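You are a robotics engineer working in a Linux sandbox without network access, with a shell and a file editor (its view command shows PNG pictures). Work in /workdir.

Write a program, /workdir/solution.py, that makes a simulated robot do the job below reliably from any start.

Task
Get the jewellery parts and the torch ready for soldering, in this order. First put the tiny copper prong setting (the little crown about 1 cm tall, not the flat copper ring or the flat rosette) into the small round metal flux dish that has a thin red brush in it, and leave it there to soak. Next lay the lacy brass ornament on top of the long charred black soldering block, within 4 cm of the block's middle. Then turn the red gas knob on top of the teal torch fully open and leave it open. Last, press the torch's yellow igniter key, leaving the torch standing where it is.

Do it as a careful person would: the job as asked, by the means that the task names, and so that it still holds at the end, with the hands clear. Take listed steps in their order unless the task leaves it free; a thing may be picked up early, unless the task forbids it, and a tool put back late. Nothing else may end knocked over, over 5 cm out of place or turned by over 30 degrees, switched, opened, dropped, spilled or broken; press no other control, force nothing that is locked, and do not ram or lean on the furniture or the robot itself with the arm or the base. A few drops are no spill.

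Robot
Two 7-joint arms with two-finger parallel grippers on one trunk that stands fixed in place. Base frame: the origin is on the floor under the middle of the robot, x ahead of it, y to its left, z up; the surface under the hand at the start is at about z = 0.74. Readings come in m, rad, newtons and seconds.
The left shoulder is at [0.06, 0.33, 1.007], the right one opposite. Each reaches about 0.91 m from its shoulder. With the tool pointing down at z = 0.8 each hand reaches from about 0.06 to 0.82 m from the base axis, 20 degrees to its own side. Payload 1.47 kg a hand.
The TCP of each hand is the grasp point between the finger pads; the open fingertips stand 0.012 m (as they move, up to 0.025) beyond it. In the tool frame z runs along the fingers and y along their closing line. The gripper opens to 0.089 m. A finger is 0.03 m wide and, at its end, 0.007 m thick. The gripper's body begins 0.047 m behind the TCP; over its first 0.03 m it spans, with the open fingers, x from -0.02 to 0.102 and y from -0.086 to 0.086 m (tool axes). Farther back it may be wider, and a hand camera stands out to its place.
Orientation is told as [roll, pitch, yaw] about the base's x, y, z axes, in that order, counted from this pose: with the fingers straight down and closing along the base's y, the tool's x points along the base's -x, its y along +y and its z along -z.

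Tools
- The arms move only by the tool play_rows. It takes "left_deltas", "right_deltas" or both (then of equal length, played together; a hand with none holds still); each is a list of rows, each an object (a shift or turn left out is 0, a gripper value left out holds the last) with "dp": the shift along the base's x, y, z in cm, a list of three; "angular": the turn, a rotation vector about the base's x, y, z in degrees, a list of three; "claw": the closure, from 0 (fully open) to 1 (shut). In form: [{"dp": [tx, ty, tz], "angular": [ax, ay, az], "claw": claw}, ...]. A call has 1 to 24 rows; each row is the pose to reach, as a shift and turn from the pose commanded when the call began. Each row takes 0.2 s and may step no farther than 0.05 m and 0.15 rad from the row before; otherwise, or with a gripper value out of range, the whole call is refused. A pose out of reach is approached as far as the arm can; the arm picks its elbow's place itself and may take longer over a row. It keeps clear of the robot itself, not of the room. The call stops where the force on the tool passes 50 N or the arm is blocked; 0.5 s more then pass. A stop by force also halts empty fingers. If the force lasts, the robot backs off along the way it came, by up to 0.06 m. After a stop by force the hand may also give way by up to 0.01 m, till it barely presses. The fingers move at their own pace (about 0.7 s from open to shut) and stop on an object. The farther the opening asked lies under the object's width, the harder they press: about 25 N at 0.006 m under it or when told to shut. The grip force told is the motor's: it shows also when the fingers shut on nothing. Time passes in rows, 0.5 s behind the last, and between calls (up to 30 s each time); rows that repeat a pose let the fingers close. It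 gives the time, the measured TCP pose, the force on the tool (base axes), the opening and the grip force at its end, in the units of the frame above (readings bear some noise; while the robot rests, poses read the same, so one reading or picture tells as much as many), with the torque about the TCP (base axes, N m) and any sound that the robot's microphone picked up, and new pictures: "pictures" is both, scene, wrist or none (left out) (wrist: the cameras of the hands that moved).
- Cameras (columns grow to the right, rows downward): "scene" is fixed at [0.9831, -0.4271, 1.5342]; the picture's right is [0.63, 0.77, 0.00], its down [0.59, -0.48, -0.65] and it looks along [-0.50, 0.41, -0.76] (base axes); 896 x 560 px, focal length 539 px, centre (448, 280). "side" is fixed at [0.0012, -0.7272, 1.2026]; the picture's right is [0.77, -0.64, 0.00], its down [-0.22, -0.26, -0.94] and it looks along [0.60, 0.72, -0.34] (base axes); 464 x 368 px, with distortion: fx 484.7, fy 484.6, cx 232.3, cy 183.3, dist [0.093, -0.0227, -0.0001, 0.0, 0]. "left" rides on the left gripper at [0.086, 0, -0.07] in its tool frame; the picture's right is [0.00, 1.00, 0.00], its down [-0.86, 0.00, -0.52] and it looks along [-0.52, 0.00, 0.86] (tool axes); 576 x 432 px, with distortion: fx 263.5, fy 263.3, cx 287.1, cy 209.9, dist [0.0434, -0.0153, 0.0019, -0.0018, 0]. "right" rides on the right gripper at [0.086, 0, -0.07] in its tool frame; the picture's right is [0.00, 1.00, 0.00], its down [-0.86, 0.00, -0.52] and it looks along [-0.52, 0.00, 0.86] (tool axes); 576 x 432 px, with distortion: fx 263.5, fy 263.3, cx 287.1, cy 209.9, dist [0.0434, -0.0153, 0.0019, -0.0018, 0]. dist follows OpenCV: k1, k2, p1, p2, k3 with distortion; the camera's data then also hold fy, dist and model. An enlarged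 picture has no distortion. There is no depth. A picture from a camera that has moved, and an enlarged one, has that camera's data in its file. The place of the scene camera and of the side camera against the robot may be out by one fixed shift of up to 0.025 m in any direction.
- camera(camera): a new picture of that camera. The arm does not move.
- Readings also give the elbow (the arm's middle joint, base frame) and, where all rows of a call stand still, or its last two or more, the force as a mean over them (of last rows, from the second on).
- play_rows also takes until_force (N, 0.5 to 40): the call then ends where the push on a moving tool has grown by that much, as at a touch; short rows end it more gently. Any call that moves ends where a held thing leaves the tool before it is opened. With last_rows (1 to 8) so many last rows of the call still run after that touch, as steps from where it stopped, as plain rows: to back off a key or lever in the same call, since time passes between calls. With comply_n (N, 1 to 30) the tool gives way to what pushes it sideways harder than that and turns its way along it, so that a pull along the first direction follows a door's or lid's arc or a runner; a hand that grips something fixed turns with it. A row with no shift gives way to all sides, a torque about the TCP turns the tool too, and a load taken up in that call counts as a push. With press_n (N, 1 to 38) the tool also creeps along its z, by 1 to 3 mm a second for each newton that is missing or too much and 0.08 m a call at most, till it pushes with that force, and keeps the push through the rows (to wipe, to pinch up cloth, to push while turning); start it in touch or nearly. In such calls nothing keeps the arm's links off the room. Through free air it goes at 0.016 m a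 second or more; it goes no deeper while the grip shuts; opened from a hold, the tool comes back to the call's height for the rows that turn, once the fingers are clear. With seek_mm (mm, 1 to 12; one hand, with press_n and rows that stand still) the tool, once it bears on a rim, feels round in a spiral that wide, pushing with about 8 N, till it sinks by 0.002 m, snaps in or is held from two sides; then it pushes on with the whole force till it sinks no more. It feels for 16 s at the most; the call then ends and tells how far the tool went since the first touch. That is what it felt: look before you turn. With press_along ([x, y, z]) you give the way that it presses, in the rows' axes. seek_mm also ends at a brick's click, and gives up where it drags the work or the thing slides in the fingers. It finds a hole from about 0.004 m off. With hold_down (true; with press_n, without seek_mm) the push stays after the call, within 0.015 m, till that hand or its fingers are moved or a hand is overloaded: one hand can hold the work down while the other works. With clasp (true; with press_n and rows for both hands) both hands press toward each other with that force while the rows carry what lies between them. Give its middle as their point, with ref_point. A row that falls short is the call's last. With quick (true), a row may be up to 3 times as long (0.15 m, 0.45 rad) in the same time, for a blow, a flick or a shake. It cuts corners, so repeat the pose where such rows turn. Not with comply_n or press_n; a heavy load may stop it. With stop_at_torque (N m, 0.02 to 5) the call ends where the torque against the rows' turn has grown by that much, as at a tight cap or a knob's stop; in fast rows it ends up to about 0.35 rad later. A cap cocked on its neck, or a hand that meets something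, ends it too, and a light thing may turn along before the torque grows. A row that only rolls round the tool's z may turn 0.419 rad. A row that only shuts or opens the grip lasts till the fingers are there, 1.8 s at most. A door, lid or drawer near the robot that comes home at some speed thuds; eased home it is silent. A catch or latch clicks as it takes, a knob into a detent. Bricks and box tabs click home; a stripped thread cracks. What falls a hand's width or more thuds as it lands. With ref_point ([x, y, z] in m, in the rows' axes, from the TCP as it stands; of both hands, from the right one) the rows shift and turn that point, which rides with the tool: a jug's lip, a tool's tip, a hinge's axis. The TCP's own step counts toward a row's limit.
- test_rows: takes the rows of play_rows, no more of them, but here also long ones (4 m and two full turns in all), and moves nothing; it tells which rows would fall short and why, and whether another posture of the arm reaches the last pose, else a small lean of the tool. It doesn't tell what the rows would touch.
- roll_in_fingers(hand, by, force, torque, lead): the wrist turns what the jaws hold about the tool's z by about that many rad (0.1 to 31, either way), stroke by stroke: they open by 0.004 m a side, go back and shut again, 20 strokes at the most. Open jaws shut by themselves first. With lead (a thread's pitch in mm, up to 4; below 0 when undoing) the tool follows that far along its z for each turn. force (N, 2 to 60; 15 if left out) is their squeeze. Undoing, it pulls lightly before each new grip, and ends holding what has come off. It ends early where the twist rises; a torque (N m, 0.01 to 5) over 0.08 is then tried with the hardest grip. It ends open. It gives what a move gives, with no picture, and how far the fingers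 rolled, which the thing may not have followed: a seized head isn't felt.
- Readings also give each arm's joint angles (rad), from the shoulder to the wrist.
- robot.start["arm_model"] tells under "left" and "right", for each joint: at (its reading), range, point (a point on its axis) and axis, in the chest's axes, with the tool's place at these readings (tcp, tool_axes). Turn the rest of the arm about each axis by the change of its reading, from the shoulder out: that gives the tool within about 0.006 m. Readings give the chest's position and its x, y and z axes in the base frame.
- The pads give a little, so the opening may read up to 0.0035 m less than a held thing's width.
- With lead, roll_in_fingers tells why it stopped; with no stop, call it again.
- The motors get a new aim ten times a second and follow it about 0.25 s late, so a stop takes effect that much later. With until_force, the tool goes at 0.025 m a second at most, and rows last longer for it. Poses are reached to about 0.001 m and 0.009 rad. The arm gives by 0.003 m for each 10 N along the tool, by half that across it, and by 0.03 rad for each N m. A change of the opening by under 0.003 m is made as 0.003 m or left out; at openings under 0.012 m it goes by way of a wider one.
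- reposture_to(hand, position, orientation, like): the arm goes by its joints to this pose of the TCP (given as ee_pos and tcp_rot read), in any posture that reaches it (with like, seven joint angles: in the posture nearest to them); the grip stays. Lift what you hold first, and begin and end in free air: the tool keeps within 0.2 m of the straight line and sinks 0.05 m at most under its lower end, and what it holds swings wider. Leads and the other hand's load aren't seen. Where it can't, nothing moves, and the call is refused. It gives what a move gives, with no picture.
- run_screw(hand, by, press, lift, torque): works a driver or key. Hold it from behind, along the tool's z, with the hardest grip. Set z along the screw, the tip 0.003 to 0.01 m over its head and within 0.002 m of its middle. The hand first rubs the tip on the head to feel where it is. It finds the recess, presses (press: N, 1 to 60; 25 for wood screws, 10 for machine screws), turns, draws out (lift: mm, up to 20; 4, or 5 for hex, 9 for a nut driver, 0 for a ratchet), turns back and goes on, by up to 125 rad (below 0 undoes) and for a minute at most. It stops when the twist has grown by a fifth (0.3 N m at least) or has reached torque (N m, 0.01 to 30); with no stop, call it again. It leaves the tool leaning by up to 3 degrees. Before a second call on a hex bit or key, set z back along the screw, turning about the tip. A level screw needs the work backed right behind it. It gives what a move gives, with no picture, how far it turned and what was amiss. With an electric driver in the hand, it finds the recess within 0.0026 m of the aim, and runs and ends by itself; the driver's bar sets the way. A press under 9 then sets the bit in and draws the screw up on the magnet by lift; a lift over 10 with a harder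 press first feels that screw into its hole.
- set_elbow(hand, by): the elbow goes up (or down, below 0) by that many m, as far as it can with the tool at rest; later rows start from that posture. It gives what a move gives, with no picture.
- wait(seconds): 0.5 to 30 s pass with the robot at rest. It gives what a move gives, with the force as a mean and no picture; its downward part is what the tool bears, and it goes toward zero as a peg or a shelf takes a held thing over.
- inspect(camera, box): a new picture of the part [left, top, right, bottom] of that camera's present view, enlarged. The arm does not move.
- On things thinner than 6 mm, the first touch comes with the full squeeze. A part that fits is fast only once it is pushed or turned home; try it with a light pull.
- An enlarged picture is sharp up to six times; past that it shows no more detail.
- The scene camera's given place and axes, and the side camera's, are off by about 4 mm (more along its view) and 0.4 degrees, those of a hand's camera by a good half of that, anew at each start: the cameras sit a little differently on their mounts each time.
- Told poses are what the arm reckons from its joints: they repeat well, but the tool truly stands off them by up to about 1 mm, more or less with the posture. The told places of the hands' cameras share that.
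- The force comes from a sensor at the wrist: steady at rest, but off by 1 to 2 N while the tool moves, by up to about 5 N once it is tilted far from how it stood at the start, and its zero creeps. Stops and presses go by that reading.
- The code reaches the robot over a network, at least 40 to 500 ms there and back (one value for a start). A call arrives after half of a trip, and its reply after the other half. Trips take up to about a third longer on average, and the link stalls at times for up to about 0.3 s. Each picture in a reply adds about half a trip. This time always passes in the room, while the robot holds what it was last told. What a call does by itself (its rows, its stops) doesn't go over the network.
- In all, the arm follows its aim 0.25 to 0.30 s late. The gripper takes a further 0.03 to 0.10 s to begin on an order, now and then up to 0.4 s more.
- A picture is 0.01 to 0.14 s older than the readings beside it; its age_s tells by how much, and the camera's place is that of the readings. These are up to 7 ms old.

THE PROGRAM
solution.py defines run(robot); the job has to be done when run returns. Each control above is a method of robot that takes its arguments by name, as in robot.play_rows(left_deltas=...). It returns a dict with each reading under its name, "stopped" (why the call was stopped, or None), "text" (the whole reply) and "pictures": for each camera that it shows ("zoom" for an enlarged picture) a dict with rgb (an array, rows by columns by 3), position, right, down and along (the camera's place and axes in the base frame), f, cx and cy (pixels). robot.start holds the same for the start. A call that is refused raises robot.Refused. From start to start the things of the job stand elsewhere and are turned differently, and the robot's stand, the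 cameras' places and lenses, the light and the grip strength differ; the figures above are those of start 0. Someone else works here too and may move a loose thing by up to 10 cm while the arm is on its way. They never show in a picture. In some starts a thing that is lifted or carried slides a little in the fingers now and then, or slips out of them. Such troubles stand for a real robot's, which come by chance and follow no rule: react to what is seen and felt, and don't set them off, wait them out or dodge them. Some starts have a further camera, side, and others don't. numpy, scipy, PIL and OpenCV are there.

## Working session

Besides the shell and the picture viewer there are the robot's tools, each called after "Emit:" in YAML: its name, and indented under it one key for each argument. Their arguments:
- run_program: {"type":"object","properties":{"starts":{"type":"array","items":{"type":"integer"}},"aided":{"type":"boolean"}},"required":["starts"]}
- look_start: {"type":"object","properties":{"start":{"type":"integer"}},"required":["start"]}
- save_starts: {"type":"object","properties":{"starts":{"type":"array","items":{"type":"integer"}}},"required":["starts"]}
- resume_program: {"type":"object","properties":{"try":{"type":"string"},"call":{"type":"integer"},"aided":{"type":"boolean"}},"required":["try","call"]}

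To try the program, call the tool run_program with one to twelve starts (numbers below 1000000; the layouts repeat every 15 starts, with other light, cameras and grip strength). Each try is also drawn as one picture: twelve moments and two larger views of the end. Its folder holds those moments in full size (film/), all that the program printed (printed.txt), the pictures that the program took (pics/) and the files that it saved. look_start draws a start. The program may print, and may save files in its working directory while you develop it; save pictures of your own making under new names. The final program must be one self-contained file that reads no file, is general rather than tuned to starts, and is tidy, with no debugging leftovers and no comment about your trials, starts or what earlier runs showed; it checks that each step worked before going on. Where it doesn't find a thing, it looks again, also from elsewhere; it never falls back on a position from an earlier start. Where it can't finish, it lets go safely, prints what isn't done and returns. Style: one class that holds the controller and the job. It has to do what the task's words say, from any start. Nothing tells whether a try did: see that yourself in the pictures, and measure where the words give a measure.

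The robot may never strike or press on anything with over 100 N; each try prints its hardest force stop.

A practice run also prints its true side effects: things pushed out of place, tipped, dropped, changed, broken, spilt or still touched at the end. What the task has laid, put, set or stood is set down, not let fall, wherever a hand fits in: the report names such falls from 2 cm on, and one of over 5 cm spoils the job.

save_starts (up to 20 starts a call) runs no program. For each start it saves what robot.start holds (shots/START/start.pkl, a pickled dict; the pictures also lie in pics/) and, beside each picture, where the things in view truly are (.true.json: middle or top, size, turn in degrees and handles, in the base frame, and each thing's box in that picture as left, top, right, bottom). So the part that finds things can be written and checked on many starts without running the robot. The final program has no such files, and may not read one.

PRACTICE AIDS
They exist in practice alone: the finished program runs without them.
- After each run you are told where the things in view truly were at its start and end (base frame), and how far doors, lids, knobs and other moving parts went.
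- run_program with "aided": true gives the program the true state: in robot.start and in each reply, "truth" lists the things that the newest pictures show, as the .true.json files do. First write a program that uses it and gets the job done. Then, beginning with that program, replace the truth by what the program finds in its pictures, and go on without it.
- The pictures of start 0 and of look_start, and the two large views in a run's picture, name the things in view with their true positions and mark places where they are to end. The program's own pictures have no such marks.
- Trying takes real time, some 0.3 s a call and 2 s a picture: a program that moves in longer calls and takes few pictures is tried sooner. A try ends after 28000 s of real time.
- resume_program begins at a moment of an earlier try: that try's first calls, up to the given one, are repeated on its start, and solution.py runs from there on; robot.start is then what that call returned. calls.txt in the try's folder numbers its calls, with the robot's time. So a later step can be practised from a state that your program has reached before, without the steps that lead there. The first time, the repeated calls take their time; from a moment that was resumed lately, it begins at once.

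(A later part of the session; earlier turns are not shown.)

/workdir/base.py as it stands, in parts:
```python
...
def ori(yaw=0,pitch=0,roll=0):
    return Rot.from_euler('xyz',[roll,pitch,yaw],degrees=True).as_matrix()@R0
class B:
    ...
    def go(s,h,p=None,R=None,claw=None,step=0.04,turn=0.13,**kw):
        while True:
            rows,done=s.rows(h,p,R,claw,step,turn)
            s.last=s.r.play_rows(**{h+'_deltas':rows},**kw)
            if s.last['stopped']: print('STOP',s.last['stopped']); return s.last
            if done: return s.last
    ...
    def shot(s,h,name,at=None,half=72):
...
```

View /workdir/v/a.png

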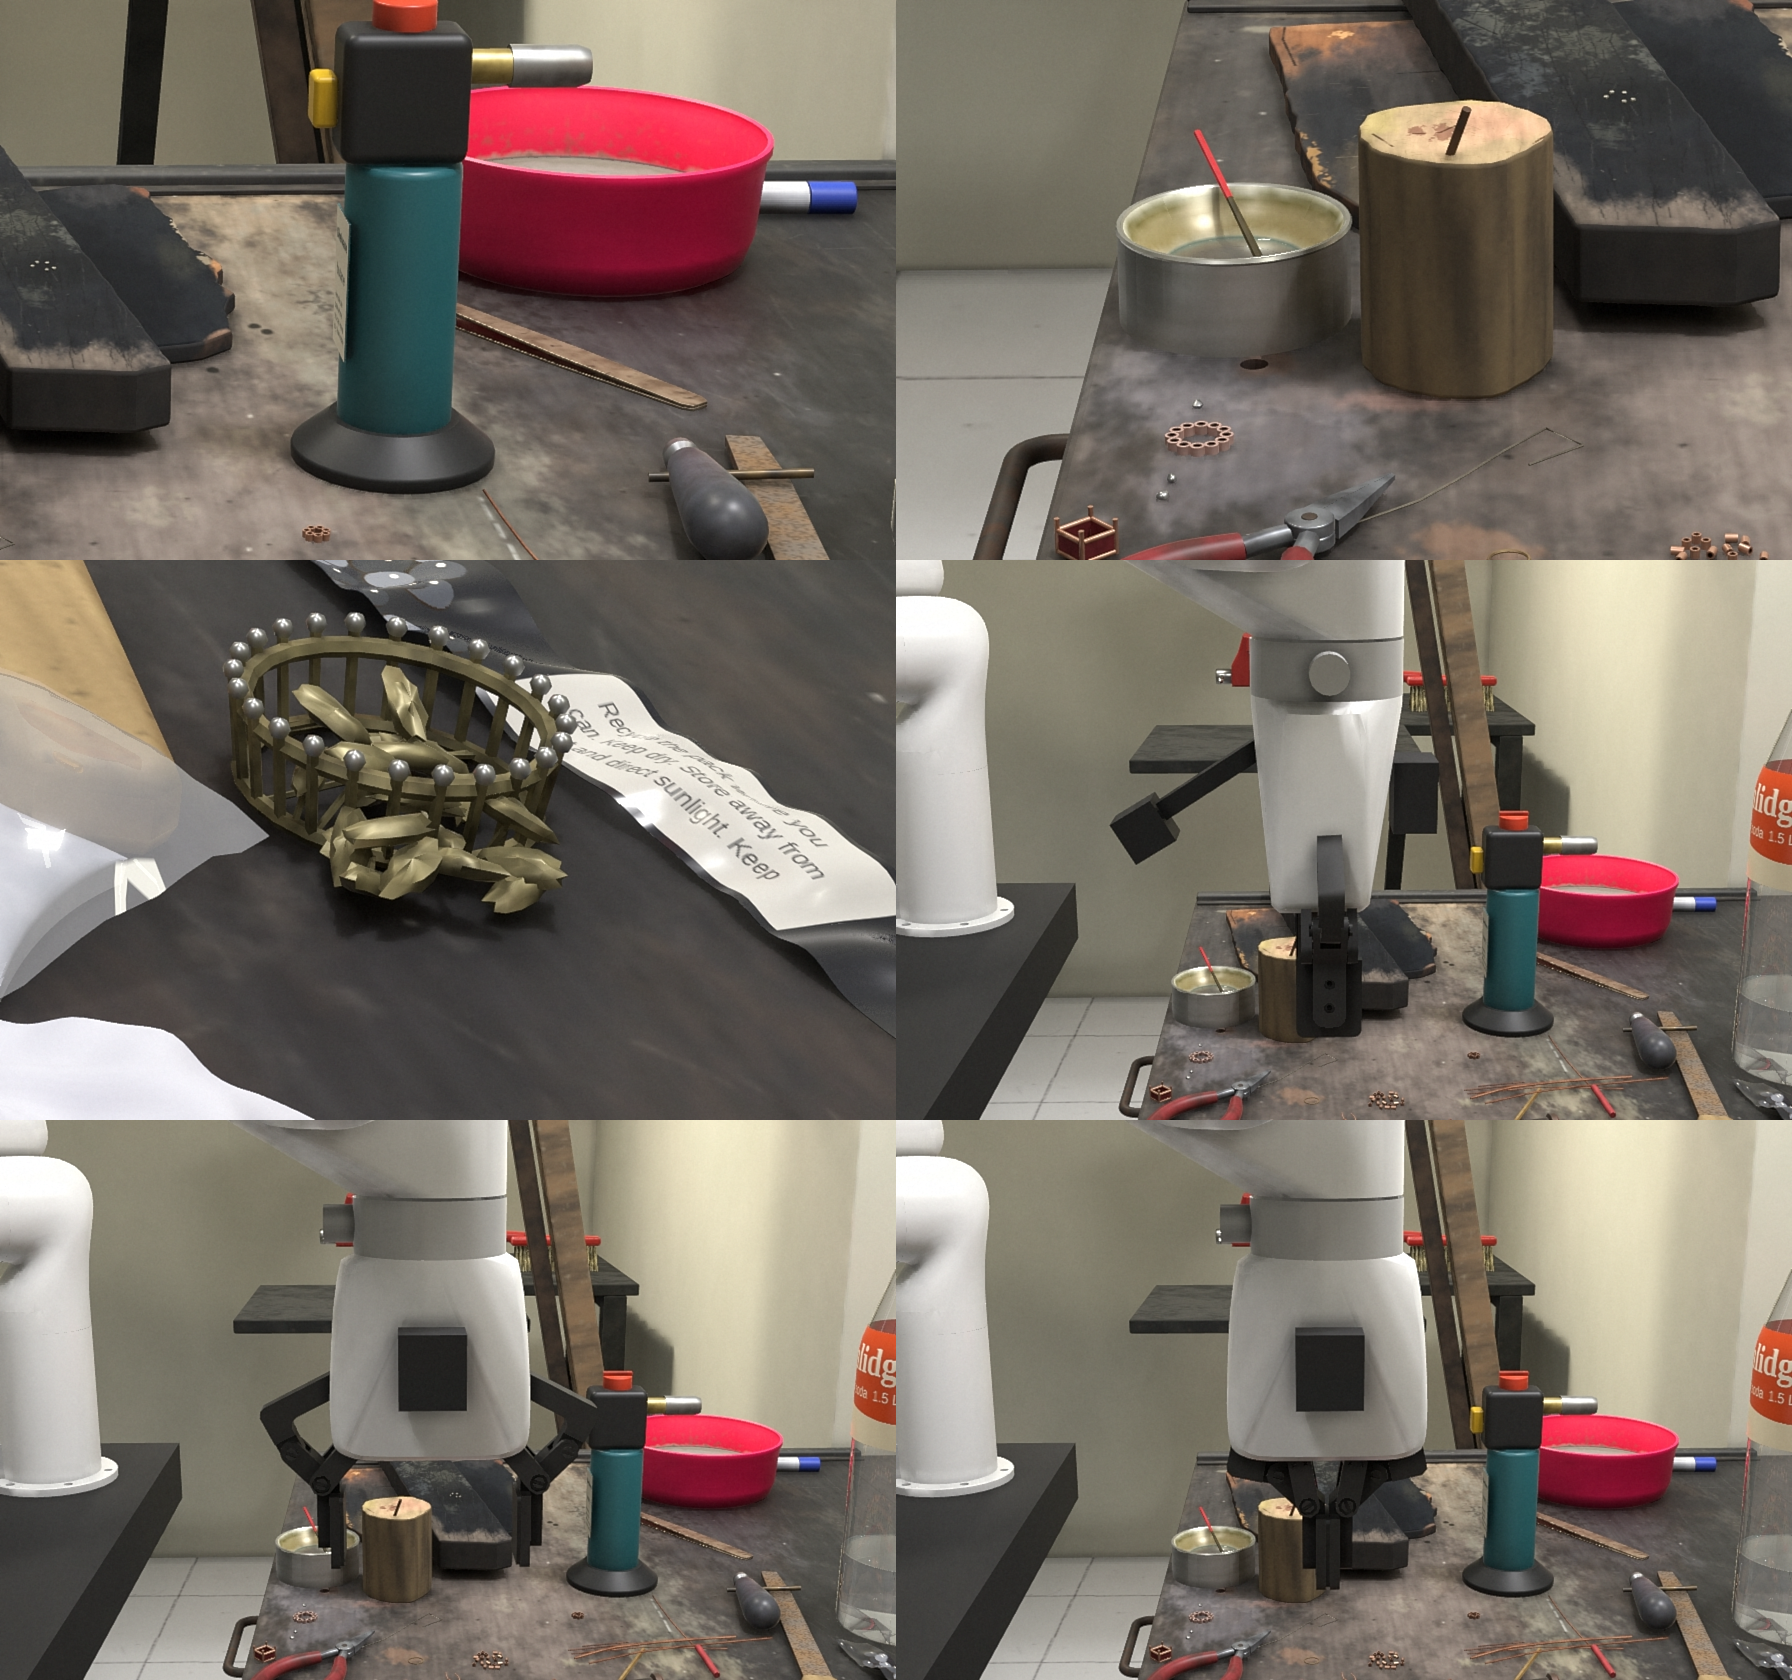

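```bash
cd /workdir; cat >> base.py <<'E'
def tip(w): return 0.012+np.sqrt(0.055**2-(w/2-0.009)**2)-0.042039
def claw(w): return float(np.clip(1-w/0.0889,0,1))
def T(rep,name):
    t=rep['truth']; t=t['things'] if isinstance(t,dict) else t
    for x in t:
        if x['name']==name: return x
def st(b,h,tag):
    l=b.last; print(tag,l['time'],l[h+'_ee_pos'],l[h+'_tcp_rot'],'F',l[h+'_contact_force'],'M',l[h+'_moment'],'w',l[h+'_grip_width'],l[h+'_grip_force'],l['stopped'],[x for x in l['text'].split('\n') if not x.startswith(('left_','right_','chest','time'))],[k for k in l if not k.startswith(('left_','right_','chest','time','text','stopped','truth','pictures'))])
def zoom(robot,b,cam,at,half,name):
    p=robot.start['pictures'][cam]; v=np.array(at)-p['position']; z=v@p['along']
    u=p['cx']+p['f']*(v@p['right'])/z; w=p['cy']+p['f']*(v@p['down'])/z
    H,W=p['rgb'].shape[:2]
    box=[int(max(0,u-half)),int(max(0,w-half*H/W)),int(min(W,u+half)),int(min(H,w+half*H/W))]
    return robot.inspect(camera=cam,box=box)
E
cat base.py > solution.py; cat >> solution.py <<'E'
def run(robot):
    b=B(robot); h='left'
    K=np.array(T(robot.start,'torch gas knob')['pivot']); print(K)
    b.go('right',[0.35,-0.35,1.1])
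    b.go(h,K+[0,0,0.15],ori(-135),claw=claw(0.04)); st(b,h,'above'); print(b.last['left_joint angles'],b.last['left_elbow'])
    b.go(h,K+[0,0,0.05],ori(-135))
    b.go(h,K+[0,0,0.002+tip(0.022)],ori(-135),step=0.01); st(b,h,'down')
    b.go(h,claw=claw(0.018)); st(b,h,'grip')
    r=zoom(robot,b,'scene',K+[0,0,-0.02],150,'a')
    for k in range(1,15):
        b.go(h,None,ori(-135+10*k),turn=0.06); st(b,h,'turn%d'%k)
        if k in(3,6,11,12,13,14):
            r=zoom(robot,b,'scene',K+[0,0,-0.02],150,'a'); print('   ',T(r,'torch gas knob'),T(r,'butane torch'))
    b.go(h,claw=claw(0.04)); st(b,h,'open')
    b.go(h,K+[0,0,0.12])
    r=zoom(robot,b,'scene',K+[0,0,-0.02],150,'a'); print('   ',T(r,'torch gas knob'),T(r,'butane torch'))
E
```

```text
(no output)
```

Emit:
run_program:
  starts: [7]
  aided: true

```text
start 7: the program ran to its end; ended at 30 s after 29 calls; force stops 0; side effects: none; picture: runs/004_start7/film.png
truly, at the start (base frame, m): copper prong setting middle [0.313, -0.094, 0.744], turned 132.0 degrees; flux dish middle [0.34, 0.064, 0.755], turned -90.0 degrees; brass filigree ornament middle [0.703, -0.26, 0.749], turned -98.0 degrees; charred soldering block middle [0.436, 0.218, 0.761], turned -90.0 degrees; torch gas knob middle [0.57, 0.04, 0.901], turned to 0.0 degrees (shut 0.0, open 120.0); torch igniter key middle [0.543, 0.04, 0.871], slid to -0.0 (shut 0.0, open 0.005); butane torch middle [0.585, 0.04, 0.818], turned -90.0 degrees; round wooden block middle [0.403, 0.025, 0.781], turned -90.0 degrees; flux brush middle [0.337, 0.086, 0.768], turned -91.0 degrees; sooted clay tile middle [0.389, 0.224, 0.744], turned -90.0 degrees; broken black tile middle [0.487, 0.248, 0.744], turned -90.0 degrees;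 clay crucible middle [0.455, -0.232, 0.754], turned -98.0 degrees; bright copper wire middle [0.412, -0.214, 0.742], turned -90.0 degrees; thick copper wire middle [0.422, -0.219, 0.741], turned -90.0 degrees; fine copper wire middle [0.392, -0.233, 0.74], turned -90.0 degrees; brass square middle [0.416, -0.194, 0.74], turned -90.0 degrees
truly, at the end (base frame, m): copper prong setting middle [0.313, -0.094, 0.744], turned 132.0 degrees; flux dish middle [0.34, 0.064, 0.755], turned -90.0 degrees; brass filigree ornament middle [0.703, -0.26, 0.749], turned -98.0 degrees; charred soldering block middle [0.436, 0.218, 0.761], turned -90.0 degrees; torch gas knob middle [0.57, 0.04, 0.901], turned to 0.0 degrees (shut 0.0, open 120.0); torch igniter key middle [0.543, 0.04, 0.871], slid to -0.0 (shut 0.0, open 0.005); butane torch middle [0.585, 0.04, 0.818], turned -90.0 degrees; lid middle [0.762, -0.057, 1.053], turned -90.0 degrees; water bottle middle [0.762, -0.057, 0.899], turned -90.0 degrees; tiny copper rosette middle [0.535, -0.031, 0.741], turned -90.0 degrees; black pin vice middle [0.68, -0.021, 0.752], turned -90.0 degrees; round wooden block middle [0.403, 0.025, 0.781], turned -90.0 degrees; fine copper wire middle [0.57, -0.081, 0.741], turned -90.0 degrees; thick copper wire middle [0.581, -0.087, 0.742], turned -90.0 degrees; soldering tweezers leaf middle [0.652, 0.143, 0.745], turned to -0.0 degrees (shut 0.0, open 2.0); fine copper wire middle [0.576, -0.092, 0.742], turned -90.0 degrees
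truly, parts that move: torch gas knob turns from 0 (shut) to 120 (open) degrees: 0 at the start, 0 to 0 on the way, 0 at the end; torch igniter key slides from 0 (shut) to 5 (open) mm: -0 at the start, -0 to -0 on the way, -0 at the end; soldering tweezers leaf turns from 0 (shut) to 2 (open) degrees: -0 at the start, -0 to -0 on the way, -0 at the end
en': [0.0, 120.0]} {'name': 'butane torch', 'centre': [0.585, 0.04, 0.818], 'size': [0.072, 0.098, 0.156], 'yaw': -90.0, 'tilt': 0, 'foot_top_z': [0.74, 0.896]}
turn12 22.9 [0.5082, 0.0894, 1.044] [0.005, 0.004, -0.262] F [-0.2, 0.2, -0.1] M [-0.02, -0.03, 0.01] w 0.0181 0.0 None ["left joints allow a turn about the tool's z of: [0.873, -5.061]"] ["left joints allow a turn about the tool's z of"]
    {'name': 'torch gas knob', 'centre': [0.57, 0.04, 0.901], 'handles': [[0.57, 0.04, 0.902]], 'moves': 'turns', 'axis': [0.0, 0.0, 1.0], 'pivot': [0.57, 0.04, 0.896], 'now': 0.0, 'shut_open': [0.0, 120.0]} {'name': 'butane torch', 'centre': [0.585, 0.04, 0.818], 'size': [0.072, 0.098, 0.156], 'yaw': -90.0, 'tilt': 0, 'foot_top_z': [0.74, 0.896]}
turn13 24.6 [0.508, 0.0888, 1.0438] [0.0, 0.002, -0.091] F [0.0, 0.1, 0.0] M [-0.02, 0.0, 0.0] w 0.0181 0.0 None ["left joints allow a turn about the tool's z of: [1.047, -4.887]"] ["left joints allow a turn about the tool's z of"]
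    {'name': 'torch gas knob', 'centre': [0.57, 0.04, 0.901], 'handles': [[0.57, 0.04, 0.902]], 'moves': 'turns', 'axis': [0.0, 0.0, 1.0], 'pivot': [0.57, 0.04, 0.896], 'now': 0.0, 'shut_open': [0.0, 120.0]} {'name': 'butane torch', 'centre': [0.585, 0.04, 0.818], 'size': [0.072, 0.098, 0.156], 'yaw': -90.0, 'tilt': 0, 'foot_top_z': [0.74, 0.896]}
turn14 26.3 [0.5081, 0.0895, 1.0445] [-0.002, -0.007, 0.091] F [-0.2, 0.2, -0.1] M [-0.03, -0.02, 0.0] w 0.0181 0.0 None ["left joints allow a turn about the tool's z of: [1.222, -4.712]"] ["left joints allow a turn about the tool's z of"]
    {'name': 'torch gas knob', 'centre': [0.57, 0.04, 0.901], 'handles': [[0.57, 0.04, 0.902]], 'moves': 'turns', 'axis': [0.0, 0.0, 1.0], 'pivot': [0.57, 0.04, 0.896], 'now': 0.0, 'shut_open': [0.0, 120.0]} {'name': 'butane torch', 'centre': [0.585, 0.04, 0.818], 'size': [0.072, 0.098, 0.156], 'yaw': -90.0, 'tilt': 0, 'foot_top_z': [0.74, 0.896]}
open 28.0 [0.5082, 0.0895, 1.044] [0.0, -0.007, 0.091] F [0.0, 0.1, 0.0] M [-0.01, 0.0, 0.0] w 0.04 0.1 None ["left joints allow a turn about the tool's z of: [1.222, -4.712]"] ["left joints allow a turn about the tool's z of"]
    {'name': 'torch gas knob', 'centre': [0.57, 0.04, 0.901], 'handles': [[0.57, 0.04, 0.902]], 'moves': 'turns', 'axis': [0.0, 0.0, 1.0], 'pivot': [0.57, 0.04, 0.896], 'now': 0.0, 'shut_open': [0.0, 120.0]} {'name': 'butane torch', 'centre': [0.585, 0.04, 0.818], 'size': [0.072, 0.098, 0.156], 'yaw': -90.0, 'tilt': 0, 'foot_top_z': [0.74, 0.896]}
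```

```bash
cd /workdir; cut -c1-330 runs/004_start7/printed.txt | head -8
```

```text
[0.57  0.04  0.896]
above 4.6 [0.5081, 0.0891, 1.0446] [-0.003, 0.0, -1.225] F [0.1, 0.0, -0.1] M [0.0, 0.01, 0.0] w 0.04 0.0 None ['left hand out of reach, approached as far as the arm can: row 11 (row 11: joint 7 at its end (1 is at the shoulder); short by 0.01 m and 0.14 rad)', "left joints allow a turn about the tool's z of: [0.0, -6.283]"] ['l
[2.808, -1.503, -0.853, 1.574, -1.473, 2.285, -3.061] [0.3471, 0.387, 1.0609]
down 6.5 [0.5078, 0.0891, 1.0439] [-0.003, 0.0, -1.225] F [0.0, 0.0, -0.2] M [-0.01, 0.0, 0.0] w 0.04 0.0 None ['left hand out of reach, approached as far as the arm can: row 1 (row 1: joint 7 at its end (1 is at the shoulder); short by 0.009 m and 0.07 rad)', "left joints allow a turn about the tool's z of: [0.0, -6.109]"] ['le
grip 7.7 [0.5078, 0.0893, 1.044] [-0.003, 0.0, -1.225] F [0.0, 0.0, -0.1] M [-0.01, 0.0, 0.0] w 0.0181 0.1 None ["left joints allow a turn about the tool's z of: [0.0, -6.109]"] ["left joints allow a turn about the tool's z of"]
turn1 9.0 [0.5078, 0.0893, 1.0439] [-0.003, 0.0, -1.225] F [0.1, 0.0, -0.1] M [-0.01, 0.01, 0.0] w 0.0181 0.2 None ['left hand out of reach, approached as far as the arm can: row 1 (row 1: joint 7 at its end (1 is at the shoulder); short by 0.0 m and 0.052 rad)', "left joints allow a turn about the tool's z of: [0.0, -6.109]"] [
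turn2 9.9 [0.5078, 0.0893, 1.044] [-0.003, 0.0, -1.225] F [-0.1, 0.1, -0.1] M [-0.01, -0.01, 0.0] w 0.0181 0.1 None ['left hand out of reach, approached as far as the arm can: row 1 (row 1: joint 7 at its end (1 is at the shoulder); short by 0.0 m and 0.052 rad)', "left joints allow a turn about the tool's z of: [0.0, -6.109]"] 
turn3 10.9 [0.5078, 0.0893, 1.0439] [-0.003, 0.0, -1.225] F [0.0, 0.0, -0.1] M [-0.01, 0.01, 0.0] w 0.0181 0.1 None ['left hand out of reach, approached as far as the arm can: row 1 (row 1: joint 7 at its end (1 is at the shoulder); short by 0.0 m and 0.052 rad)', "left joints allow a turn about the tool's z of: [0.0, -6.109]"] 
```

```bash
cd /workdir; cat >> base.py <<'E'
def st(b,h,tag):
    l=b.last; print(tag,l['time'],l[h+'_ee_pos'],l[h+'_tcp_rot'],'F',l[h+'_contact_force'],'M',l[h+'_moment'],'w',l[h+'_grip_width'],l[h+'_grip_force'],l['stopped'] or '',[x for x in l['text'].split('\n') if not x.startswith(('left_','right_','chest','time','left joints','right joints'))] or '')
def tt(r):
    k=T(r,'torch gas knob');t=T(r,'butane torch');y=T(r,'torch igniter key')
    print('    knob',k and (k['centre'],k['now']),'torch',t and (t['centre'],t['yaw'],t['tilt']),'key',y and y['now'])
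E
cat base.py > solution.py; cat >> solution.py <<'E'
def run(robot):
    b=B(robot); h='left'
    K=np.array(T(robot.start,'torch gas knob')['pivot']); print(K)
    b.go('right',[0.35,-0.35,1.1])
    b.go(h,K+[0,0,0.15],ori(0),claw=claw(0.04)); st(b,h,'above'); print(b.last['left_joint angles'],b.last['left_elbow'])
    b.go(h,K+[0,0,0.05],ori(0))
    b.go(h,K+[0,0,0.002+tip(0.022)],ori(0),step=0.01); st(b,h,'down')
    b.go(h,claw=claw(0.018)); st(b,h,'grip')
    r=zoom(robot,b,'scene',K+[0,0,-0.02],150,'a')
    for k in range(1,15):
        b.go(h,None,ori(10*k),turn=0.06); st(b,h,'turn%d'%k)
        if k in(3,6,11,12,13,14):
            r=zoom(robot,b,'scene',K+[0,0,-0.02],150,'a'); tt(r)
    b.go(h,claw=claw(0.04)); st(b,h,'open')
    b.go(h,K+[0,0,0.12])
    r=zoom(robot,b,'scene',K+[0,0,-0.02],150,'a'); tt(r)
E
```

```text
(no output)
```

Emit:
run_program:
  starts: [7]
  aided: true

```text
start 7: the program ran to its end; ended at 35 s after 29 calls; force stops 0; side effects: none; picture: runs/005_start7/film.png
truly, at the start (base frame, m): copper prong setting middle [0.313, -0.094, 0.744], turned 132.0 degrees; flux dish middle [0.34, 0.064, 0.755], turned -90.0 degrees; brass filigree ornament middle [0.703, -0.26, 0.749], turned -98.0 degrees; charred soldering block middle [0.436, 0.218, 0.761], turned -90.0 degrees; torch gas knob middle [0.57, 0.04, 0.901], turned to 0.0 degrees (shut 0.0, open 120.0); torch igniter key middle [0.543, 0.04, 0.871], slid to -0.0 (shut 0.0, open 0.005); butane torch middle [0.585, 0.04, 0.818], turned -90.0 degrees; round wooden block middle [0.403, 0.025, 0.781], turned -90.0 degrees; flux brush middle [0.337, 0.086, 0.768], turned -91.0 degrees; sooted clay tile middle [0.389, 0.224, 0.744], turned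 -90.0 degrees; broken black tile middle [0.487, 0.248, 0.744], turned -90.0 degrees; clay crucible middle [0.455, -0.232, 0.754], turned -98.0 degrees; bright copper wire middle [0.412, -0.214, 0.742], turned -90.0 degrees; thick copper wire middle [0.422, -0.219, 0.741], turned -90.0 degrees; fine copper wire middle [0.392, -0.233, 0.74], turned -90.0 degrees; brass square middle [0.416, -0.194, 0.74], turned -90.0 degrees
truly, at the end (base frame, m): copper prong setting middle [0.313, -0.094, 0.744], turned 132.0 degrees; flux dish middle [0.34, 0.064, 0.755], turned -90.0 degrees; brass filigree ornament middle [0.703, -0.26, 0.749], turned -98.0 degrees; charred soldering block middle [0.436, 0.218, 0.761], turned -90.0 degrees; torch gas knob middle [0.57, 0.04, 0.901], turned to 120.0 degrees (shut 0.0, open 120.0); torch igniter key middle [0.545, 0.031, 0.871], slid to -0.0 (shut 0.0, open 0.005); butane torch middle [0.584, 0.045, 0.818], turned -70.0 degrees; lid middle [0.762, -0.057, 1.053], turned -90.0 degrees; water bottle middle [0.762, -0.057, 0.899], turned -90.0 degrees; tiny copper rosette middle [0.535, -0.031, 0.741], turned -90.0 degrees; black pin vice middle [0.68, -0.021, 0.752], turned -90.0 degrees; round wooden block middle [0.403, 0.025, 0.781], turned -90.0 degrees; fine copper wire middle [0.57, -0.081, 0.741], turned -90.0 degrees; thick copper wire middle [0.581, -0.087, 0.742], turned -90.0 degrees; soldering tweezers leaf middle [0.652, 0.143, 0.745], turned to -0.0 degrees (shut 0.0, open 2.0); fine copper wire middle [0.576, -0.092, 0.742], turned -90.0 degrees
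truly, parts that move: torch gas knob turns from 0 (shut) to 120 (open) degrees: 0 at the start, 0 to 120 on the way, 120 at the end; torch igniter key slides from 0 (shut) to 5 (open) mm: -0 at the start, -0 to -0 on the way, -0 at the end; soldering tweezers leaf turns from 0 (shut) to 2 (open) degrees: -0 at the start, -0 to -0 on the way, -0 at the end
5701, 0.0402, 0.923] [0.0, 0.002, -0.005] F [0.0, 0.1, 0.0] M [-0.01, 0.0, 0.0] w 0.04 0.2  
grip 9.3 [0.57, 0.0398, 0.9229] [0.0, 0.002, -0.007] F [0.1, -0.1, 0.0] M [0.0, 0.02, 0.01] w 0.0215 17.9  
turn1 11.2 [0.57, 0.0398, 0.9229] [0.0, 0.002, 0.179] F [0.2, 0.0, 0.0] M [0.02, -0.01, 0.0] w 0.0215 17.6  
turn2 12.6 [0.5701, 0.0398, 0.923] [0.002, -0.002, 0.349] F [-0.3, -0.9, -0.1] M [-0.07, -0.02, -0.02] w 0.0215 18.1  
turn3 14.0 [0.57, 0.0402, 0.923] [0.002, -0.002, 0.524] F [-0.2, -0.2, 0.0] M [-0.02, 0.01, 0.01] w 0.0215 17.3  
    knob ([0.57, 0.04, 0.901], 30.7) torch ([0.585, 0.04, 0.818], -90.0, 0) key -0.0
turn4 15.7 [0.5701, 0.0403, 0.923] [0.002, 0.0, 0.695] F [0.5, 0.4, 0.1] M [0.0, 0.02, 0.0] w 0.0215 17.6  
turn5 17.0 [0.5701, 0.0404, 0.923] [0.002, 0.0, 0.876] F [0.3, 0.3, 0.0] M [-0.01, 0.02, 0.01] w 0.0215 17.9  
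turn6 18.6 [0.5697, 0.0399, 0.923] [-0.003, 0.001, 1.045] F [0.5, -0.1, 0.0] M [-0.03, 0.05, 0.0] w 0.0215 18.0  
    knob ([0.57, 0.04, 0.901], 57.1) torch ([0.585, 0.041, 0.818], -87.0, 0) key -0.0
turn7 20.3 [0.57, 0.0401, 0.923] [-0.002, 0.004, 1.22] F [0.0, -0.3, -0.2] M [-0.01, 0.02, 0.01] w 0.0215 17.9  
turn8 21.6 [0.5698, 0.0397, 0.923] [-0.002, -0.002, 1.398] F [0.2, -0.2, -0.2] M [-0.02, 0.01, 0.0] w 0.0215 18.1  
turn9 23.0 [0.5698, 0.0398, 0.923] [-0.002, 0.0, 1.571] F [0.0, 0.1, -0.2] M [0.0, -0.03, 0.01] w 0.0215 17.9  
turn10 24.3 [0.5701, 0.0398, 0.9231] [0.002, 0.0, 1.745] F [-0.2, -0.1, -0.1] M [0.03, -0.04, 0.01] w 0.0215 18.1  
turn11 25.7 [0.57, 0.0396, 0.9231] [0.002, 0.0, 1.92] F [0.0, -0.3, 0.1] M [-0.01, -0.02, 0.01] w 0.0215 18.4  
    knob ([0.57, 0.04, 0.901], 105.7) torch ([0.585, 0.041, 0.818], -85.0, 0) key -0.0
turn12 27.4 [0.57, 0.0402, 0.9232] [0.002, 0.004, 2.091] F [0.2, -0.6, 0.0] M [-0.07, 0.03, 0.0] w 0.0215 18.0  
    knob ([0.57, 0.04, 0.901], 113.9) torch ([0.585, 0.042, 0.818], -84.0, 0) key -0.0
turn13 29.1 [0.57, 0.0402, 0.9231] [-0.002, -0.005, 2.272] F [-0.1, 0.4, 0.0] M [0.0, 0.03, -0.01] w 0.0215 18.2  
    knob ([0.57, 0.04, 0.901], 120.0) torch ([0.585, 0.043, 0.818], -79.0, 0) key -0.0
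turn14 30.8 [0.5699, 0.0398, 0.9231] [0.0, -0.005, 2.443] F [-0.3, -0.4, 0.2] M [-0.05, 0.01, 0.0] w 0.0215 18.0  
    knob ([0.57, 0.04, 0.901], 120.0) torch ([0.584, 0.045, 0.818], -70.0, 0) key -0.0
open 32.3 [0.5699, 0.04, 0.9232] [0.0, -0.005, 2.442] F [0.1, 0.0, 0.1] M [0.0, 0.02, 0.0] w 0.0396 0.1  
    knob ([0.57, 0.04, 0.901], 120.0) torch ([0.584, 0.045, 0.818], -70.0, 0) key -0.0
```

```bash
cd /workdir; cut -c1-200 runs/005_start7/printed.txt | head -22
```

```text
[0.57  0.04  0.896]
above 4.0 [0.5699, 0.0406, 1.0466] [-0.002, 0.0, 0.002] F [0.3, 0.1, -0.1] M [-0.01, 0.04, 0.0] w 0.04 0.0  
[1.052, 0.489, -0.763, 1.29, 0.333, 1.487, -2.817] [0.176, 0.1999, 1.248]
down 7.7 [0.5701, 0.0402, 0.923] [0.0, 0.002, -0.005] F [0.0, 0.1, 0.0] M [-0.01, 0.0, 0.0] w 0.04 0.2  
grip 9.3 [0.57, 0.0398, 0.9229] [0.0, 0.002, -0.007] F [0.1, -0.1, 0.0] M [0.0, 0.02, 0.01] w 0.0215 17.9  
turn1 11.2 [0.57, 0.0398, 0.9229] [0.0, 0.002, 0.179] F [0.2, 0.0, 0.0] M [0.02, -0.01, 0.0] w 0.0215 17.6  
turn2 12.6 [0.5701, 0.0398, 0.923] [0.002, -0.002, 0.349] F [-0.3, -0.9, -0.1] M [-0.07, -0.02, -0.02] w 0.0215 18.1  
turn3 14.0 [0.57, 0.0402, 0.923] [0.002, -0.002, 0.524] F [-0.2, -0.2, 0.0] M [-0.02, 0.01, 0.01] w 0.0215 17.3  
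    knob ([0.57, 0.04, 0.901], 30.7) torch ([0.585, 0.04, 0.818], -90.0, 0) key -0.0
turn4 15.7 [0.5701, 0.0403, 0.923] [0.002, 0.0, 0.695] F [0.5, 0.4, 0.1] M [0.0, 0.02, 0.0] w 0.0215 17.6  
turn5 17.0 [0.5701, 0.0404, 0.923] [0.002, 0.0, 0.876] F [0.3, 0.3, 0.0] M [-0.01, 0.02, 0.01] w 0.0215 17.9  
turn6 18.6 [0.5697, 0.0399, 0.923] [-0.003, 0.001, 1.045] F [0.5, -0.1, 0.0] M [-0.03, 0.05, 0.0] w 0.0215 18.0  
    knob ([0.57, 0.04, 0.901], 57.1) torch ([0.585, 0.041, 0.818], -87.0, 0) key -0.0
turn7 20.3 [0.57, 0.0401, 0.923] [-0.002, 0.004, 1.22] F [0.0, -0.3, -0.2] M [-0.01, 0.02, 0.01] w 0.0215 17.9  
turn8 21.6 [0.5698, 0.0397, 0.923] [-0.002, -0.002, 1.398] F [0.2, -0.2, -0.2] M [-0.02, 0.01, 0.0] w 0.0215 18.1  
turn9 23.0 [0.5698, 0.0398, 0.923] [-0.002, 0.0, 1.571] F [0.0, 0.1, -0.2] M [0.0, -0.03, 0.01] w 0.0215 17.9  
turn10 24.3 [0.5701, 0.0398, 0.9231] [0.002, 0.0, 1.745] F [-0.2, -0.1, -0.1] M [0.03, -0.04, 0.01] w 0.0215 18.1  
turn11 25.7 [0.57, 0.0396, 0.9231] [0.002, 0.0, 1.92] F [0.0, -0.3, 0.1] M [-0.01, -0.02, 0.01] w 0.0215 18.4  
    knob ([0.57, 0.04, 0.901], 105.7) torch ([0.585, 0.041, 0.818], -85.0, 0) key -0.0
turn12 27.4 [0.57, 0.0402, 0.9232] [0.002, 0.004, 2.091] F [0.2, -0.6, 0.0] M [-0.07, 0.03, 0.0] w 0.0215 18.0  
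    knob ([0.57, 0.04, 0.901], 113.9) torch ([0.585, 0.042, 0.818], -84.0, 0) key -0.0
turn13 29.1 [0.57, 0.0402, 0.9231] [-0.002, -0.005, 2.272] F [-0.1, 0.4, 0.0] M [0.0, 0.03, -0.01] w 0.0215 18.2  
```

```bash
cd /workdir; cat base.py > solution.py; cat >> solution.py <<'E'
def run(robot):
    b=B(robot); h='left'
    K=np.array(T(robot.start,'torch gas knob')['pivot']); print(K)
    off={0.57:[0.0015,0.0015,0],0.62:[0,0,0],0.52:[-0.002,0,0]}[K[0]]
    b.go('right',[0.35,-0.35,1.1])
    b.go(h,K+[0,0,0.15],ori(0),claw=claw(0.04))
    b.go(h,K+[0,0,0.05],ori(0))
    b.go(h,K+off+[0,0,0.002+tip(0.022)],ori(0),step=0.01)
    b.go(h,claw=claw(0.018)); st(b,h,'grip')
    b.go(h,None,ori(128),turn=0.1); st(b,h,'turn')
    b.go(h,claw=claw(0.04))
    b.go(h,K+[0,0,0.12],ori(90))
    r=zoom(robot,b,'scene',K+[0,0,-0.02],150,'a'); tt(r)
    t=T(r,'butane torch'); K=np.array(T(r,'torch gas knob')['pivot']); a=t['yaw']+90
    ax=np.array([np.cos(np.radians(a)),np.sin(np.radians(a)),0])
    R=ori(90+a,50)
    N=K+[0,0,-0.012]-0.004*ax
    P=N-0.025*R[:,0]+0.002*R[:,2]
    b.go(h,P-0.08*R[:,2]+[0,0,0.05],R,claw=claw(0.072)); print(b.last['left_joint angles'],b.last['left_elbow'])
    b.go(h,P-0.06*R[:,2],R); b.shot(h,'x')
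    b.go(h,P,R,step=0.01); st(b,h,'at'); print(b.last['left_joint angles'],b.last['left_elbow'])
    r=zoom(robot,b,'scene',K+[0,0,-0.02],150,'a'); tt(r); b.shot(h,'x')
    b.go(h,claw=claw(0.056)); st(b,h,'near')
    b.go(h,P+0.0025*ax,claw=claw(0.042)); st(b,h,'pinch')
    r=zoom(robot,b,'scene',K+[0,0,-0.02],150,'a'); tt(r); b.shot(h,'x')
    b.go(h,P,claw=claw(0.072)); st(b,h,'open')
    b.go(h,P-0.08*R[:,2],R,step=0.02)
    r=zoom(robot,b,'scene',K+[0,0,-0.02],150,'a'); tt(r); b.shot(h,'x')
E
```

```text
(no output)
```

Emit:
run_program:
  starts: [7,17,1]
  aided: true

```text
start 7: the program ran to its end; ended at 30 s after 23 calls; force stops 0; side effects: none; picture: runs/006_start7/film.png
truly, at the start (base frame, m): copper prong setting middle [0.313, -0.094, 0.744], turned 132.0 degrees; flux dish middle [0.34, 0.064, 0.755], turned -90.0 degrees; brass filigree ornament middle [0.703, -0.26, 0.749], turned -98.0 degrees; charred soldering block middle [0.436, 0.218, 0.761], turned -90.0 degrees; torch gas knob middle [0.57, 0.04, 0.901], turned to 0.0 degrees (shut 0.0, open 120.0); torch igniter key middle [0.543, 0.04, 0.871], slid to -0.0 (shut 0.0, open 0.005); butane torch middle [0.585, 0.04, 0.818], turned -90.0 degrees; round wooden block middle [0.403, 0.025, 0.781], turned -90.0 degrees; flux brush middle [0.337, 0.086, 0.768], turned -91.0 degrees; sooted clay tile middle [0.389, 0.224, 0.744], turned -90.0 degrees; broken black tile middle [0.487, 0.248, 0.744], turned -90.0 degrees; clay crucible middle [0.455, -0.232, 0.754], turned -98.0 degrees; bright copper wire middle [0.412, -0.214, 0.742], turned -90.0 degrees; thick copper wire middle [0.422, -0.219, 0.741], turned -90.0 degrees; fine copper wire middle [0.392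, -0.233, 0.74], turned -90.0 degrees; brass square middle [0.416, -0.194, 0.74], turned -90.0 degrees
truly, at the end (base frame, m): copper prong setting middle [0.313, -0.094, 0.744], turned 132.0 degrees; flux dish middle [0.34, 0.064, 0.755], turned -90.0 degrees; brass filigree ornament middle [0.703, -0.26, 0.749], turned -98.0 degrees; charred soldering block middle [0.436, 0.218, 0.761], turned -90.0 degrees; torch gas knob middle [0.572, 0.041, 0.901], turned to 118.6 degrees (shut 0.0, open 120.0); torch igniter key middle [0.546, 0.036, 0.871], slid to -0.0 (shut 0.0, open 0.005); butane torch middle [0.587, 0.043, 0.818], turned -80.0 degrees; soldering tweezers leaf middle [0.652, 0.143, 0.745], turned to -0.0 degrees (shut 0.0, open 2.0); soldering tweezers middle [0.644, 0.155, 0.741], turned -90.0 degrees; round wooden block middle [0.403, 0.025, 0.781], turned -90.0 degrees; tiny copper rosette middle [0.535, -0.031, 0.741], turned -90.0 degrees; broken black tile middle [0.487, 0.248, 0.744], turned -90.0 degrees; black pin vice middle [0.68, -0.021, 0.752], turned -90.0 degrees; blue lined tool drawer middle [0.495, 0.038, 0.672], slid to 0.0 (shut 0.0, open 0.33); fine copper wire middle [0.57, -0.081, 0.741], turned -90.0 degrees; sooted clay tile middle [0.389, 0.224, 0.744], turned -90.0 degrees
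truly, parts that move: torch gas knob turns from 0 (shut) to 120 (open) degrees: 0 at the start, 0 to 118.7 on the way, 118.6 at the end; torch igniter key slides from 0 (shut) to 5 (open) mm: -0 at the start, -0 to 5 on the way, -0 at the end; soldering tweezers leaf turns from 0 (shut) to 2 (open) degrees: -0 at the start, -0 to -0 on the way, -0 at the end; blue lined tool drawer slides from 0 (shut) to 330 (open) mm: 0 at the start, 0 to 0 on the way, 0 at the end
[0.57  0.04  0.896]
grip 7.3 [0.571, 0.041, 0.9224] [-0.003, 0.0, -0.007] F [0.0, -0.7, -0.1] M [-0.04, -0.01, 0.01] w 0.0215 17.9  
turn 12.7 [0.5709, 0.0405, 0.9223] [0.003, 0.002, 2.237] F [0.0, -0.3, -0.1] M [-0.01, 0.0, 0.01] w 0.0215 17.6  
    knob ([0.571, 0.04, 0.901], 118.6) torch ([0.586, 0.042, 0.818], -80.0, 0) key -0.0
[1.119, 0.188, -1.03, 2.114, 1.232, 1.08, -2.012] [0.136, 0.276, 1.29]
at 22.1 [0.5657, 0.053, 0.8636] [-0.003, 0.869, 1.745] F [0.0, 0.0, 0.3] M [0.04, 0.01, 0.01] w 0.0718 0.1  
[1.044, 0.508, -0.852, 2.063, 1.583, 1.075, -2.19] [0.1809, 0.2012, 1.2462]
    knob ([0.571, 0.04, 0.901], 118.6) torch ([0.586, 0.042, 0.818], -80.0, 0) key -0.0
near 23.8 [0.5654, 0.053, 0.8637] [-0.004, 0.871, 1.745] F [-0.1, 0.0, 0.2] M [0.04, 0.01, 0.02] w 0.0555 0.1  
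pinch 25.3 [0.5669, 0.0541, 0.8641] [-0.002, 0.871, 1.745] F [-0.3, -0.4, 0.5] M [0.04, 0.02, -0.01] w 0.0477 18.7  ['heard: click']
    knob ([0.571, 0.04, 0.901], 118.6) torch ([0.586, 0.043, 0.818], -80.0, 0) key 0.005
open 27.5 [0.5641, 0.0532, 0.8634] [-0.002, 0.871, 1.745] F [-0.1, 0.1, 0.3] M [0.04, 0.01, 0.02] w 0.0722 0.1  
    knob ([0.572, 0.041, 0.901], 118.6) torch ([0.587, 0.043, 0.818], -80.0, 0) key -0.0

start 17: the program ran to its end; ended at 30 s after 23 calls; force stops 0; side effects: none; picture: runs/006_start17/film.png
truly, at the start (base frame, m): copper prong setting middle [0.574, -0.05, 0.744], turned -144.0 degrees; flux dish middle [0.39, 0.064, 0.755], turned -90.0 degrees; brass filigree ornament middle [0.753, -0.26, 0.749], turned -98.0 degrees; charred soldering block middle [0.486, 0.218, 0.761], turned -90.0 degrees; torch gas knob middle [0.62, 0.04, 0.901], turned to 0.0 degrees (shut 0.0, open 120.0); torch igniter key middle [0.593, 0.04, 0.871], slid to -0.0 (shut 0.0, open 0.005); flux brush middle [0.387, 0.086, 0.768], turned -91.0 degrees; sooted clay tile middle [0.439, 0.224, 0.744], turned -90.0 degrees; round wooden block middle [0.453, 0.025, 0.781], turned -90.0 degrees; chain nose pliers middle [0.412, -0.116, 0.745], turned -90.0 degrees; clay crucible middle [0.505, -0.232, 0.754], turned -98.0 degrees; bent copper strip middle [0.446, -0.149, 0.74], turned -90.0 degrees; bright copper wire middle [0.462, -0.214, 0.742], turned -90.0 degrees; brass square middle [0.466, -0.194, 0.74], turned -90.0 degrees; broken black tile middle [0.537, 0.248, 0.744], turned -90.0 degrees; thick copper wire middle [0.472, -0.219, 0.741], turned -90.0 degrees
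truly, at the end (base frame, m): copper prong setting middle [0.574, -0.05, 0.744], turned -144.0 degrees; flux dish middle [0.39, 0.064, 0.755], turned -90.0 degrees; brass filigree ornament middle [0.753, -0.26, 0.749], turned -98.0 degrees; charred soldering block middle [0.486, 0.218, 0.761], turned -90.0 degrees; torch gas knob middle [0.623, 0.04, 0.901], turned to 120.0 degrees (shut 0.0, open 120.0); torch igniter key middle [0.597, 0.037, 0.871], slid to -0.0 (shut 0.0, open 0.005); butane torch middle [0.638, 0.042, 0.818], turned -83.0 degrees; soldering tweezers leaf middle [0.702, 0.143, 0.745], turned to -0.0 degrees (shut 0.0, open 2.0); soldering tweezers middle [0.694, 0.155, 0.741], turned -90.0 degrees; round wooden block middle [0.453, 0.025, 0.781], turned -90.0 degrees; broken black tile middle [0.537, 0.248, 0.744], turned -90.0 degrees; black pin vice middle [0.73, -0.021, 0.752], turned -90.0 degrees; fine copper wire middle [0.62, -0.081, 0.741], turned -90.0 degrees; blue lined tool drawer middle [0.545, 0.038, 0.672], slid to 0.0 (shut 0.0, open 0.33); sooted clay tile middle [0.439, 0.224, 0.744], turned -90.0 degrees; thick copper wire middle [0.631, -0.087, 0.742], turned -90.0 degrees
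truly, parts that move: torch gas knob turns from 0 (shut) to 120 (open) degrees: 0 at the start, 0 to 120 on the way, 120 at the end; torch igniter key slides from 0 (shut) to 5 (open) mm: -0 at the start, -0 to 5 on the way, -0 at the end; soldering tweezers leaf turns from 0 (shut) to 2 (open) degrees: -0 at the start, -0 to -0 on the way, -0 at the end; blue lined tool drawer slides from 0 (shut) to 330 (open) mm: 0 at the start, 0 to 0 on the way, 0 at the end
[0.62  0.04  0.896]
grip 7.9 [0.6204, 0.0402, 0.9228] [0.0, 0.002, 0.007] F [0.0, -0.1, -0.2] M [0.0, -0.02, 0.0] w 0.0217 18.3  
turn 13.2 [0.6206, 0.0403, 0.9227] [0.003, -0.004, 2.233] F [0.2, 0.5, -0.2] M [-0.01, -0.03, 0.0] w 0.0217 18.5  
    knob ([0.621, 0.04, 0.901], 120.0) torch ([0.636, 0.042, 0.818], -83.0, 0) key -0.0
[0.457, 0.307, -0.389, 1.871, 1.14, 1.121, -1.963] [0.1901, 0.2878, 1.2709]
at 22.4 [0.6158, 0.0538, 0.8638] [0.0, 0.873, 1.693] F [-0.1, -1.9, -1.6] M [0.01, -0.08, 0.07] w 0.0716 0.0  
[0.517, 0.529, -0.319, 1.84, 1.347, 0.979, -2.121] [0.2339, 0.25, 1.235]
    knob ([0.621, 0.04, 0.901], 120.0) torch ([0.636, 0.042, 0.818], -83.0, 0) key -0.0
near 24.2 [0.6157, 0.0542, 0.864] [0.0, 0.873, 1.693] F [-0.2, -1.9, -1.7] M [-0.01, -0.09, 0.08] w 0.0555 0.2  
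pinch 25.6 [0.6175, 0.054, 0.8644] [0.0, 0.874, 1.693] F [-1.1, -1.4, 0.7] M [-0.03, -0.1, 0.08] w 0.0477 24.7  ['heard: click']
    knob ([0.621, 0.04, 0.901], 120.0) torch ([0.636, 0.041, 0.818], -83.0, 0) key 0.005
open 27.7 [0.6152, 0.054, 0.8622] [0.0, 0.874, 1.691] F [0.0, -2.0, -1.8] M [-0.01, -0.08, 0.06] w 0.0719 0.1  
    knob ([0.623, 0.04, 0.901], 120.0) torch ([0.638, 0.042, 0.818], -83.0, 0) key -0.0

start 1: the program ran to its end; ended at 30 s after 23 calls; force stops 0; side effects: none; picture: runs/006_start1/film.png
truly, at the start (base frame, m): copper prong setting middle [0.449, -0.012, 0.744], turned -108.0 degrees; flux dish middle [0.29, 0.064, 0.755], turned -90.0 degrees; brass filigree ornament middle [0.653, -0.26, 0.749], turned -98.0 degrees; charred soldering block middle [0.386, 0.218, 0.761], turned -90.0 degrees; torch gas knob middle [0.52, 0.04, 0.901], turned to 0.0 degrees (shut 0.0, open 120.0); torch igniter key middle [0.493, 0.04, 0.871], slid to -0.0 (shut 0.0, open 0.005); broken black tile middle [0.437, 0.248, 0.744], turned -90.0 degrees; lid middle [0.712, -0.057, 1.053], turned -90.0 degrees; clay crucible middle [0.405, -0.232, 0.754], turned -98.0 degrees; sooted clay tile middle [0.339, 0.224, 0.744], turned -90.0 degrees; pumice stone middle [0.46, -0.214, 0.748], turned -70.0 degrees; rotary handpiece middle [0.454, -0.256, 0.753], turned -90.0 degrees; dapping punch middle [0.484, -0.169, 0.75], turned -90.0 degrees; bright copper wire middle [0.391, -0.189, 0.741], turned -90.0 degrees; brass square middle [0.366, -0.194, 0.74], turned -90.0 degrees; thick copper wire middle [0.372, -0.219, 0.741], turned -90.0 degrees
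truly, at the end (base frame, m): copper prong setting middle [0.449, -0.012, 0.744], turned -108.0 degrees; flux dish middle [0.29, 0.064, 0.755], turned -90.0 degrees; brass filigree ornament middle [0.653, -0.26, 0.749], turned -98.0 degrees; charred soldering block middle [0.386, 0.218, 0.761], turned -90.0 degrees; torch gas knob middle [0.517, 0.042, 0.901], turned to 120.0 degrees (shut 0.0, open 120.0); torch igniter key middle [0.491, 0.038, 0.871], slid to -0.0 (shut 0.0, open 0.005); butane torch middle [0.532, 0.044, 0.818], turned -82.0 degrees; soldering tweezers leaf middle [0.602, 0.143, 0.745], turned to -0.0 degrees (shut 0.0, open 2.0); soldering tweezers middle [0.594, 0.155, 0.741], turned -90.0 degrees; round wooden block middle [0.353, 0.025, 0.781], turned -90.0 degrees; broken black tile middle [0.437, 0.248, 0.744], turned -90.0 degrees; tiny copper rosette middle [0.485, -0.031, 0.741], turned -90.0 degrees; black pin vice middle [0.63, -0.021, 0.752], turned -90.0 degrees; sooted clay tile middle [0.339, 0.224, 0.744], turned -90.0 degrees; flux brush middle [0.287, 0.086, 0.768], turned -91.0 degrees; blue lined tool drawer middle [0.445, 0.038, 0.672], slid to 0.0 (shut 0.0, open 0.33)
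truly, parts that move: torch gas knob turns from 0 (shut) to 120 (open) degrees: 0 at the start, 0 to 120 on the way, 120 at the end; torch igniter key slides from 0 (shut) to 5 (open) mm: -0 at the start, -0 to 5 on the way, -0 at the end; soldering tweezers leaf turns from 0 (shut) to 2 (open) degrees: -0 at the start, -0 to -0 on the way, -0 at the end; blue lined tool drawer slides from 0 (shut) to 330 (open) mm: 0 at the start, 0 to 0 on the way, 0 at the end
[0.52  0.04  0.896]
grip 8.9 [0.5175, 0.0398, 0.9229] [-0.002, 0.0, -0.007] F [-0.1, 0.2, 0.1] M [-0.05, -0.01, 0.0] w 0.0217 18.7  
turn 14.2 [0.5174, 0.0398, 0.923] [0.007, 0.0, 2.236] F [-0.8, -0.4, 0.3] M [-0.06, -0.02, -0.01] w 0.0217 18.2  
    knob ([0.515, 0.042, 0.901], 120.0) torch ([0.53, 0.044, 0.818], -82.0, 0) key -0.0
[0.689, -0.058, -0.522, 2.302, 1.093, 0.927, -1.979] [0.0989, 0.3321, 1.302]
at 23.0 [0.5079, 0.0555, 0.863] [0.0, 0.871, 1.705] F [-0.2, 0.2, -0.4] M [-0.07, -0.04, 0.01] w 0.0716 0.0  
[0.787, 0.255, -0.487, 2.251, 1.461, 0.873, -2.25] [0.161, 0.2628, 1.2789]
    knob ([0.515, 0.042, 0.901], 120.0) torch ([0.53, 0.044, 0.818], -82.0, 0) key -0.0
near 24.7 [0.5078, 0.0558, 0.8631] [0.0, 0.871, 1.705] F [0.0, 0.2, -0.5] M [-0.1, -0.05, 0.02] w 0.0555 0.1  
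pinch 26.1 [0.5116, 0.056, 0.8641] [-0.004, 0.867, 1.702] F [0.1, 0.5, 0.0] M [-0.05, -0.01, 0.0] w 0.048 16.4  ['heard: click']
    knob ([0.515, 0.041, 0.901], 120.0) torch ([0.53, 0.043, 0.818], -82.0, 0) key 0.005
open 27.4 [0.5091, 0.0557, 0.8635] [-0.004, 0.867, 1.702] F [0.0, -0.1, -0.4] M [-0.05, -0.02, 0.0] w 0.0725 0.1  
    knob ([0.517, 0.042, 0.901], 120.0) torch ([0.532, 0.044, 0.818], -82.0, 0) key -0.0
```

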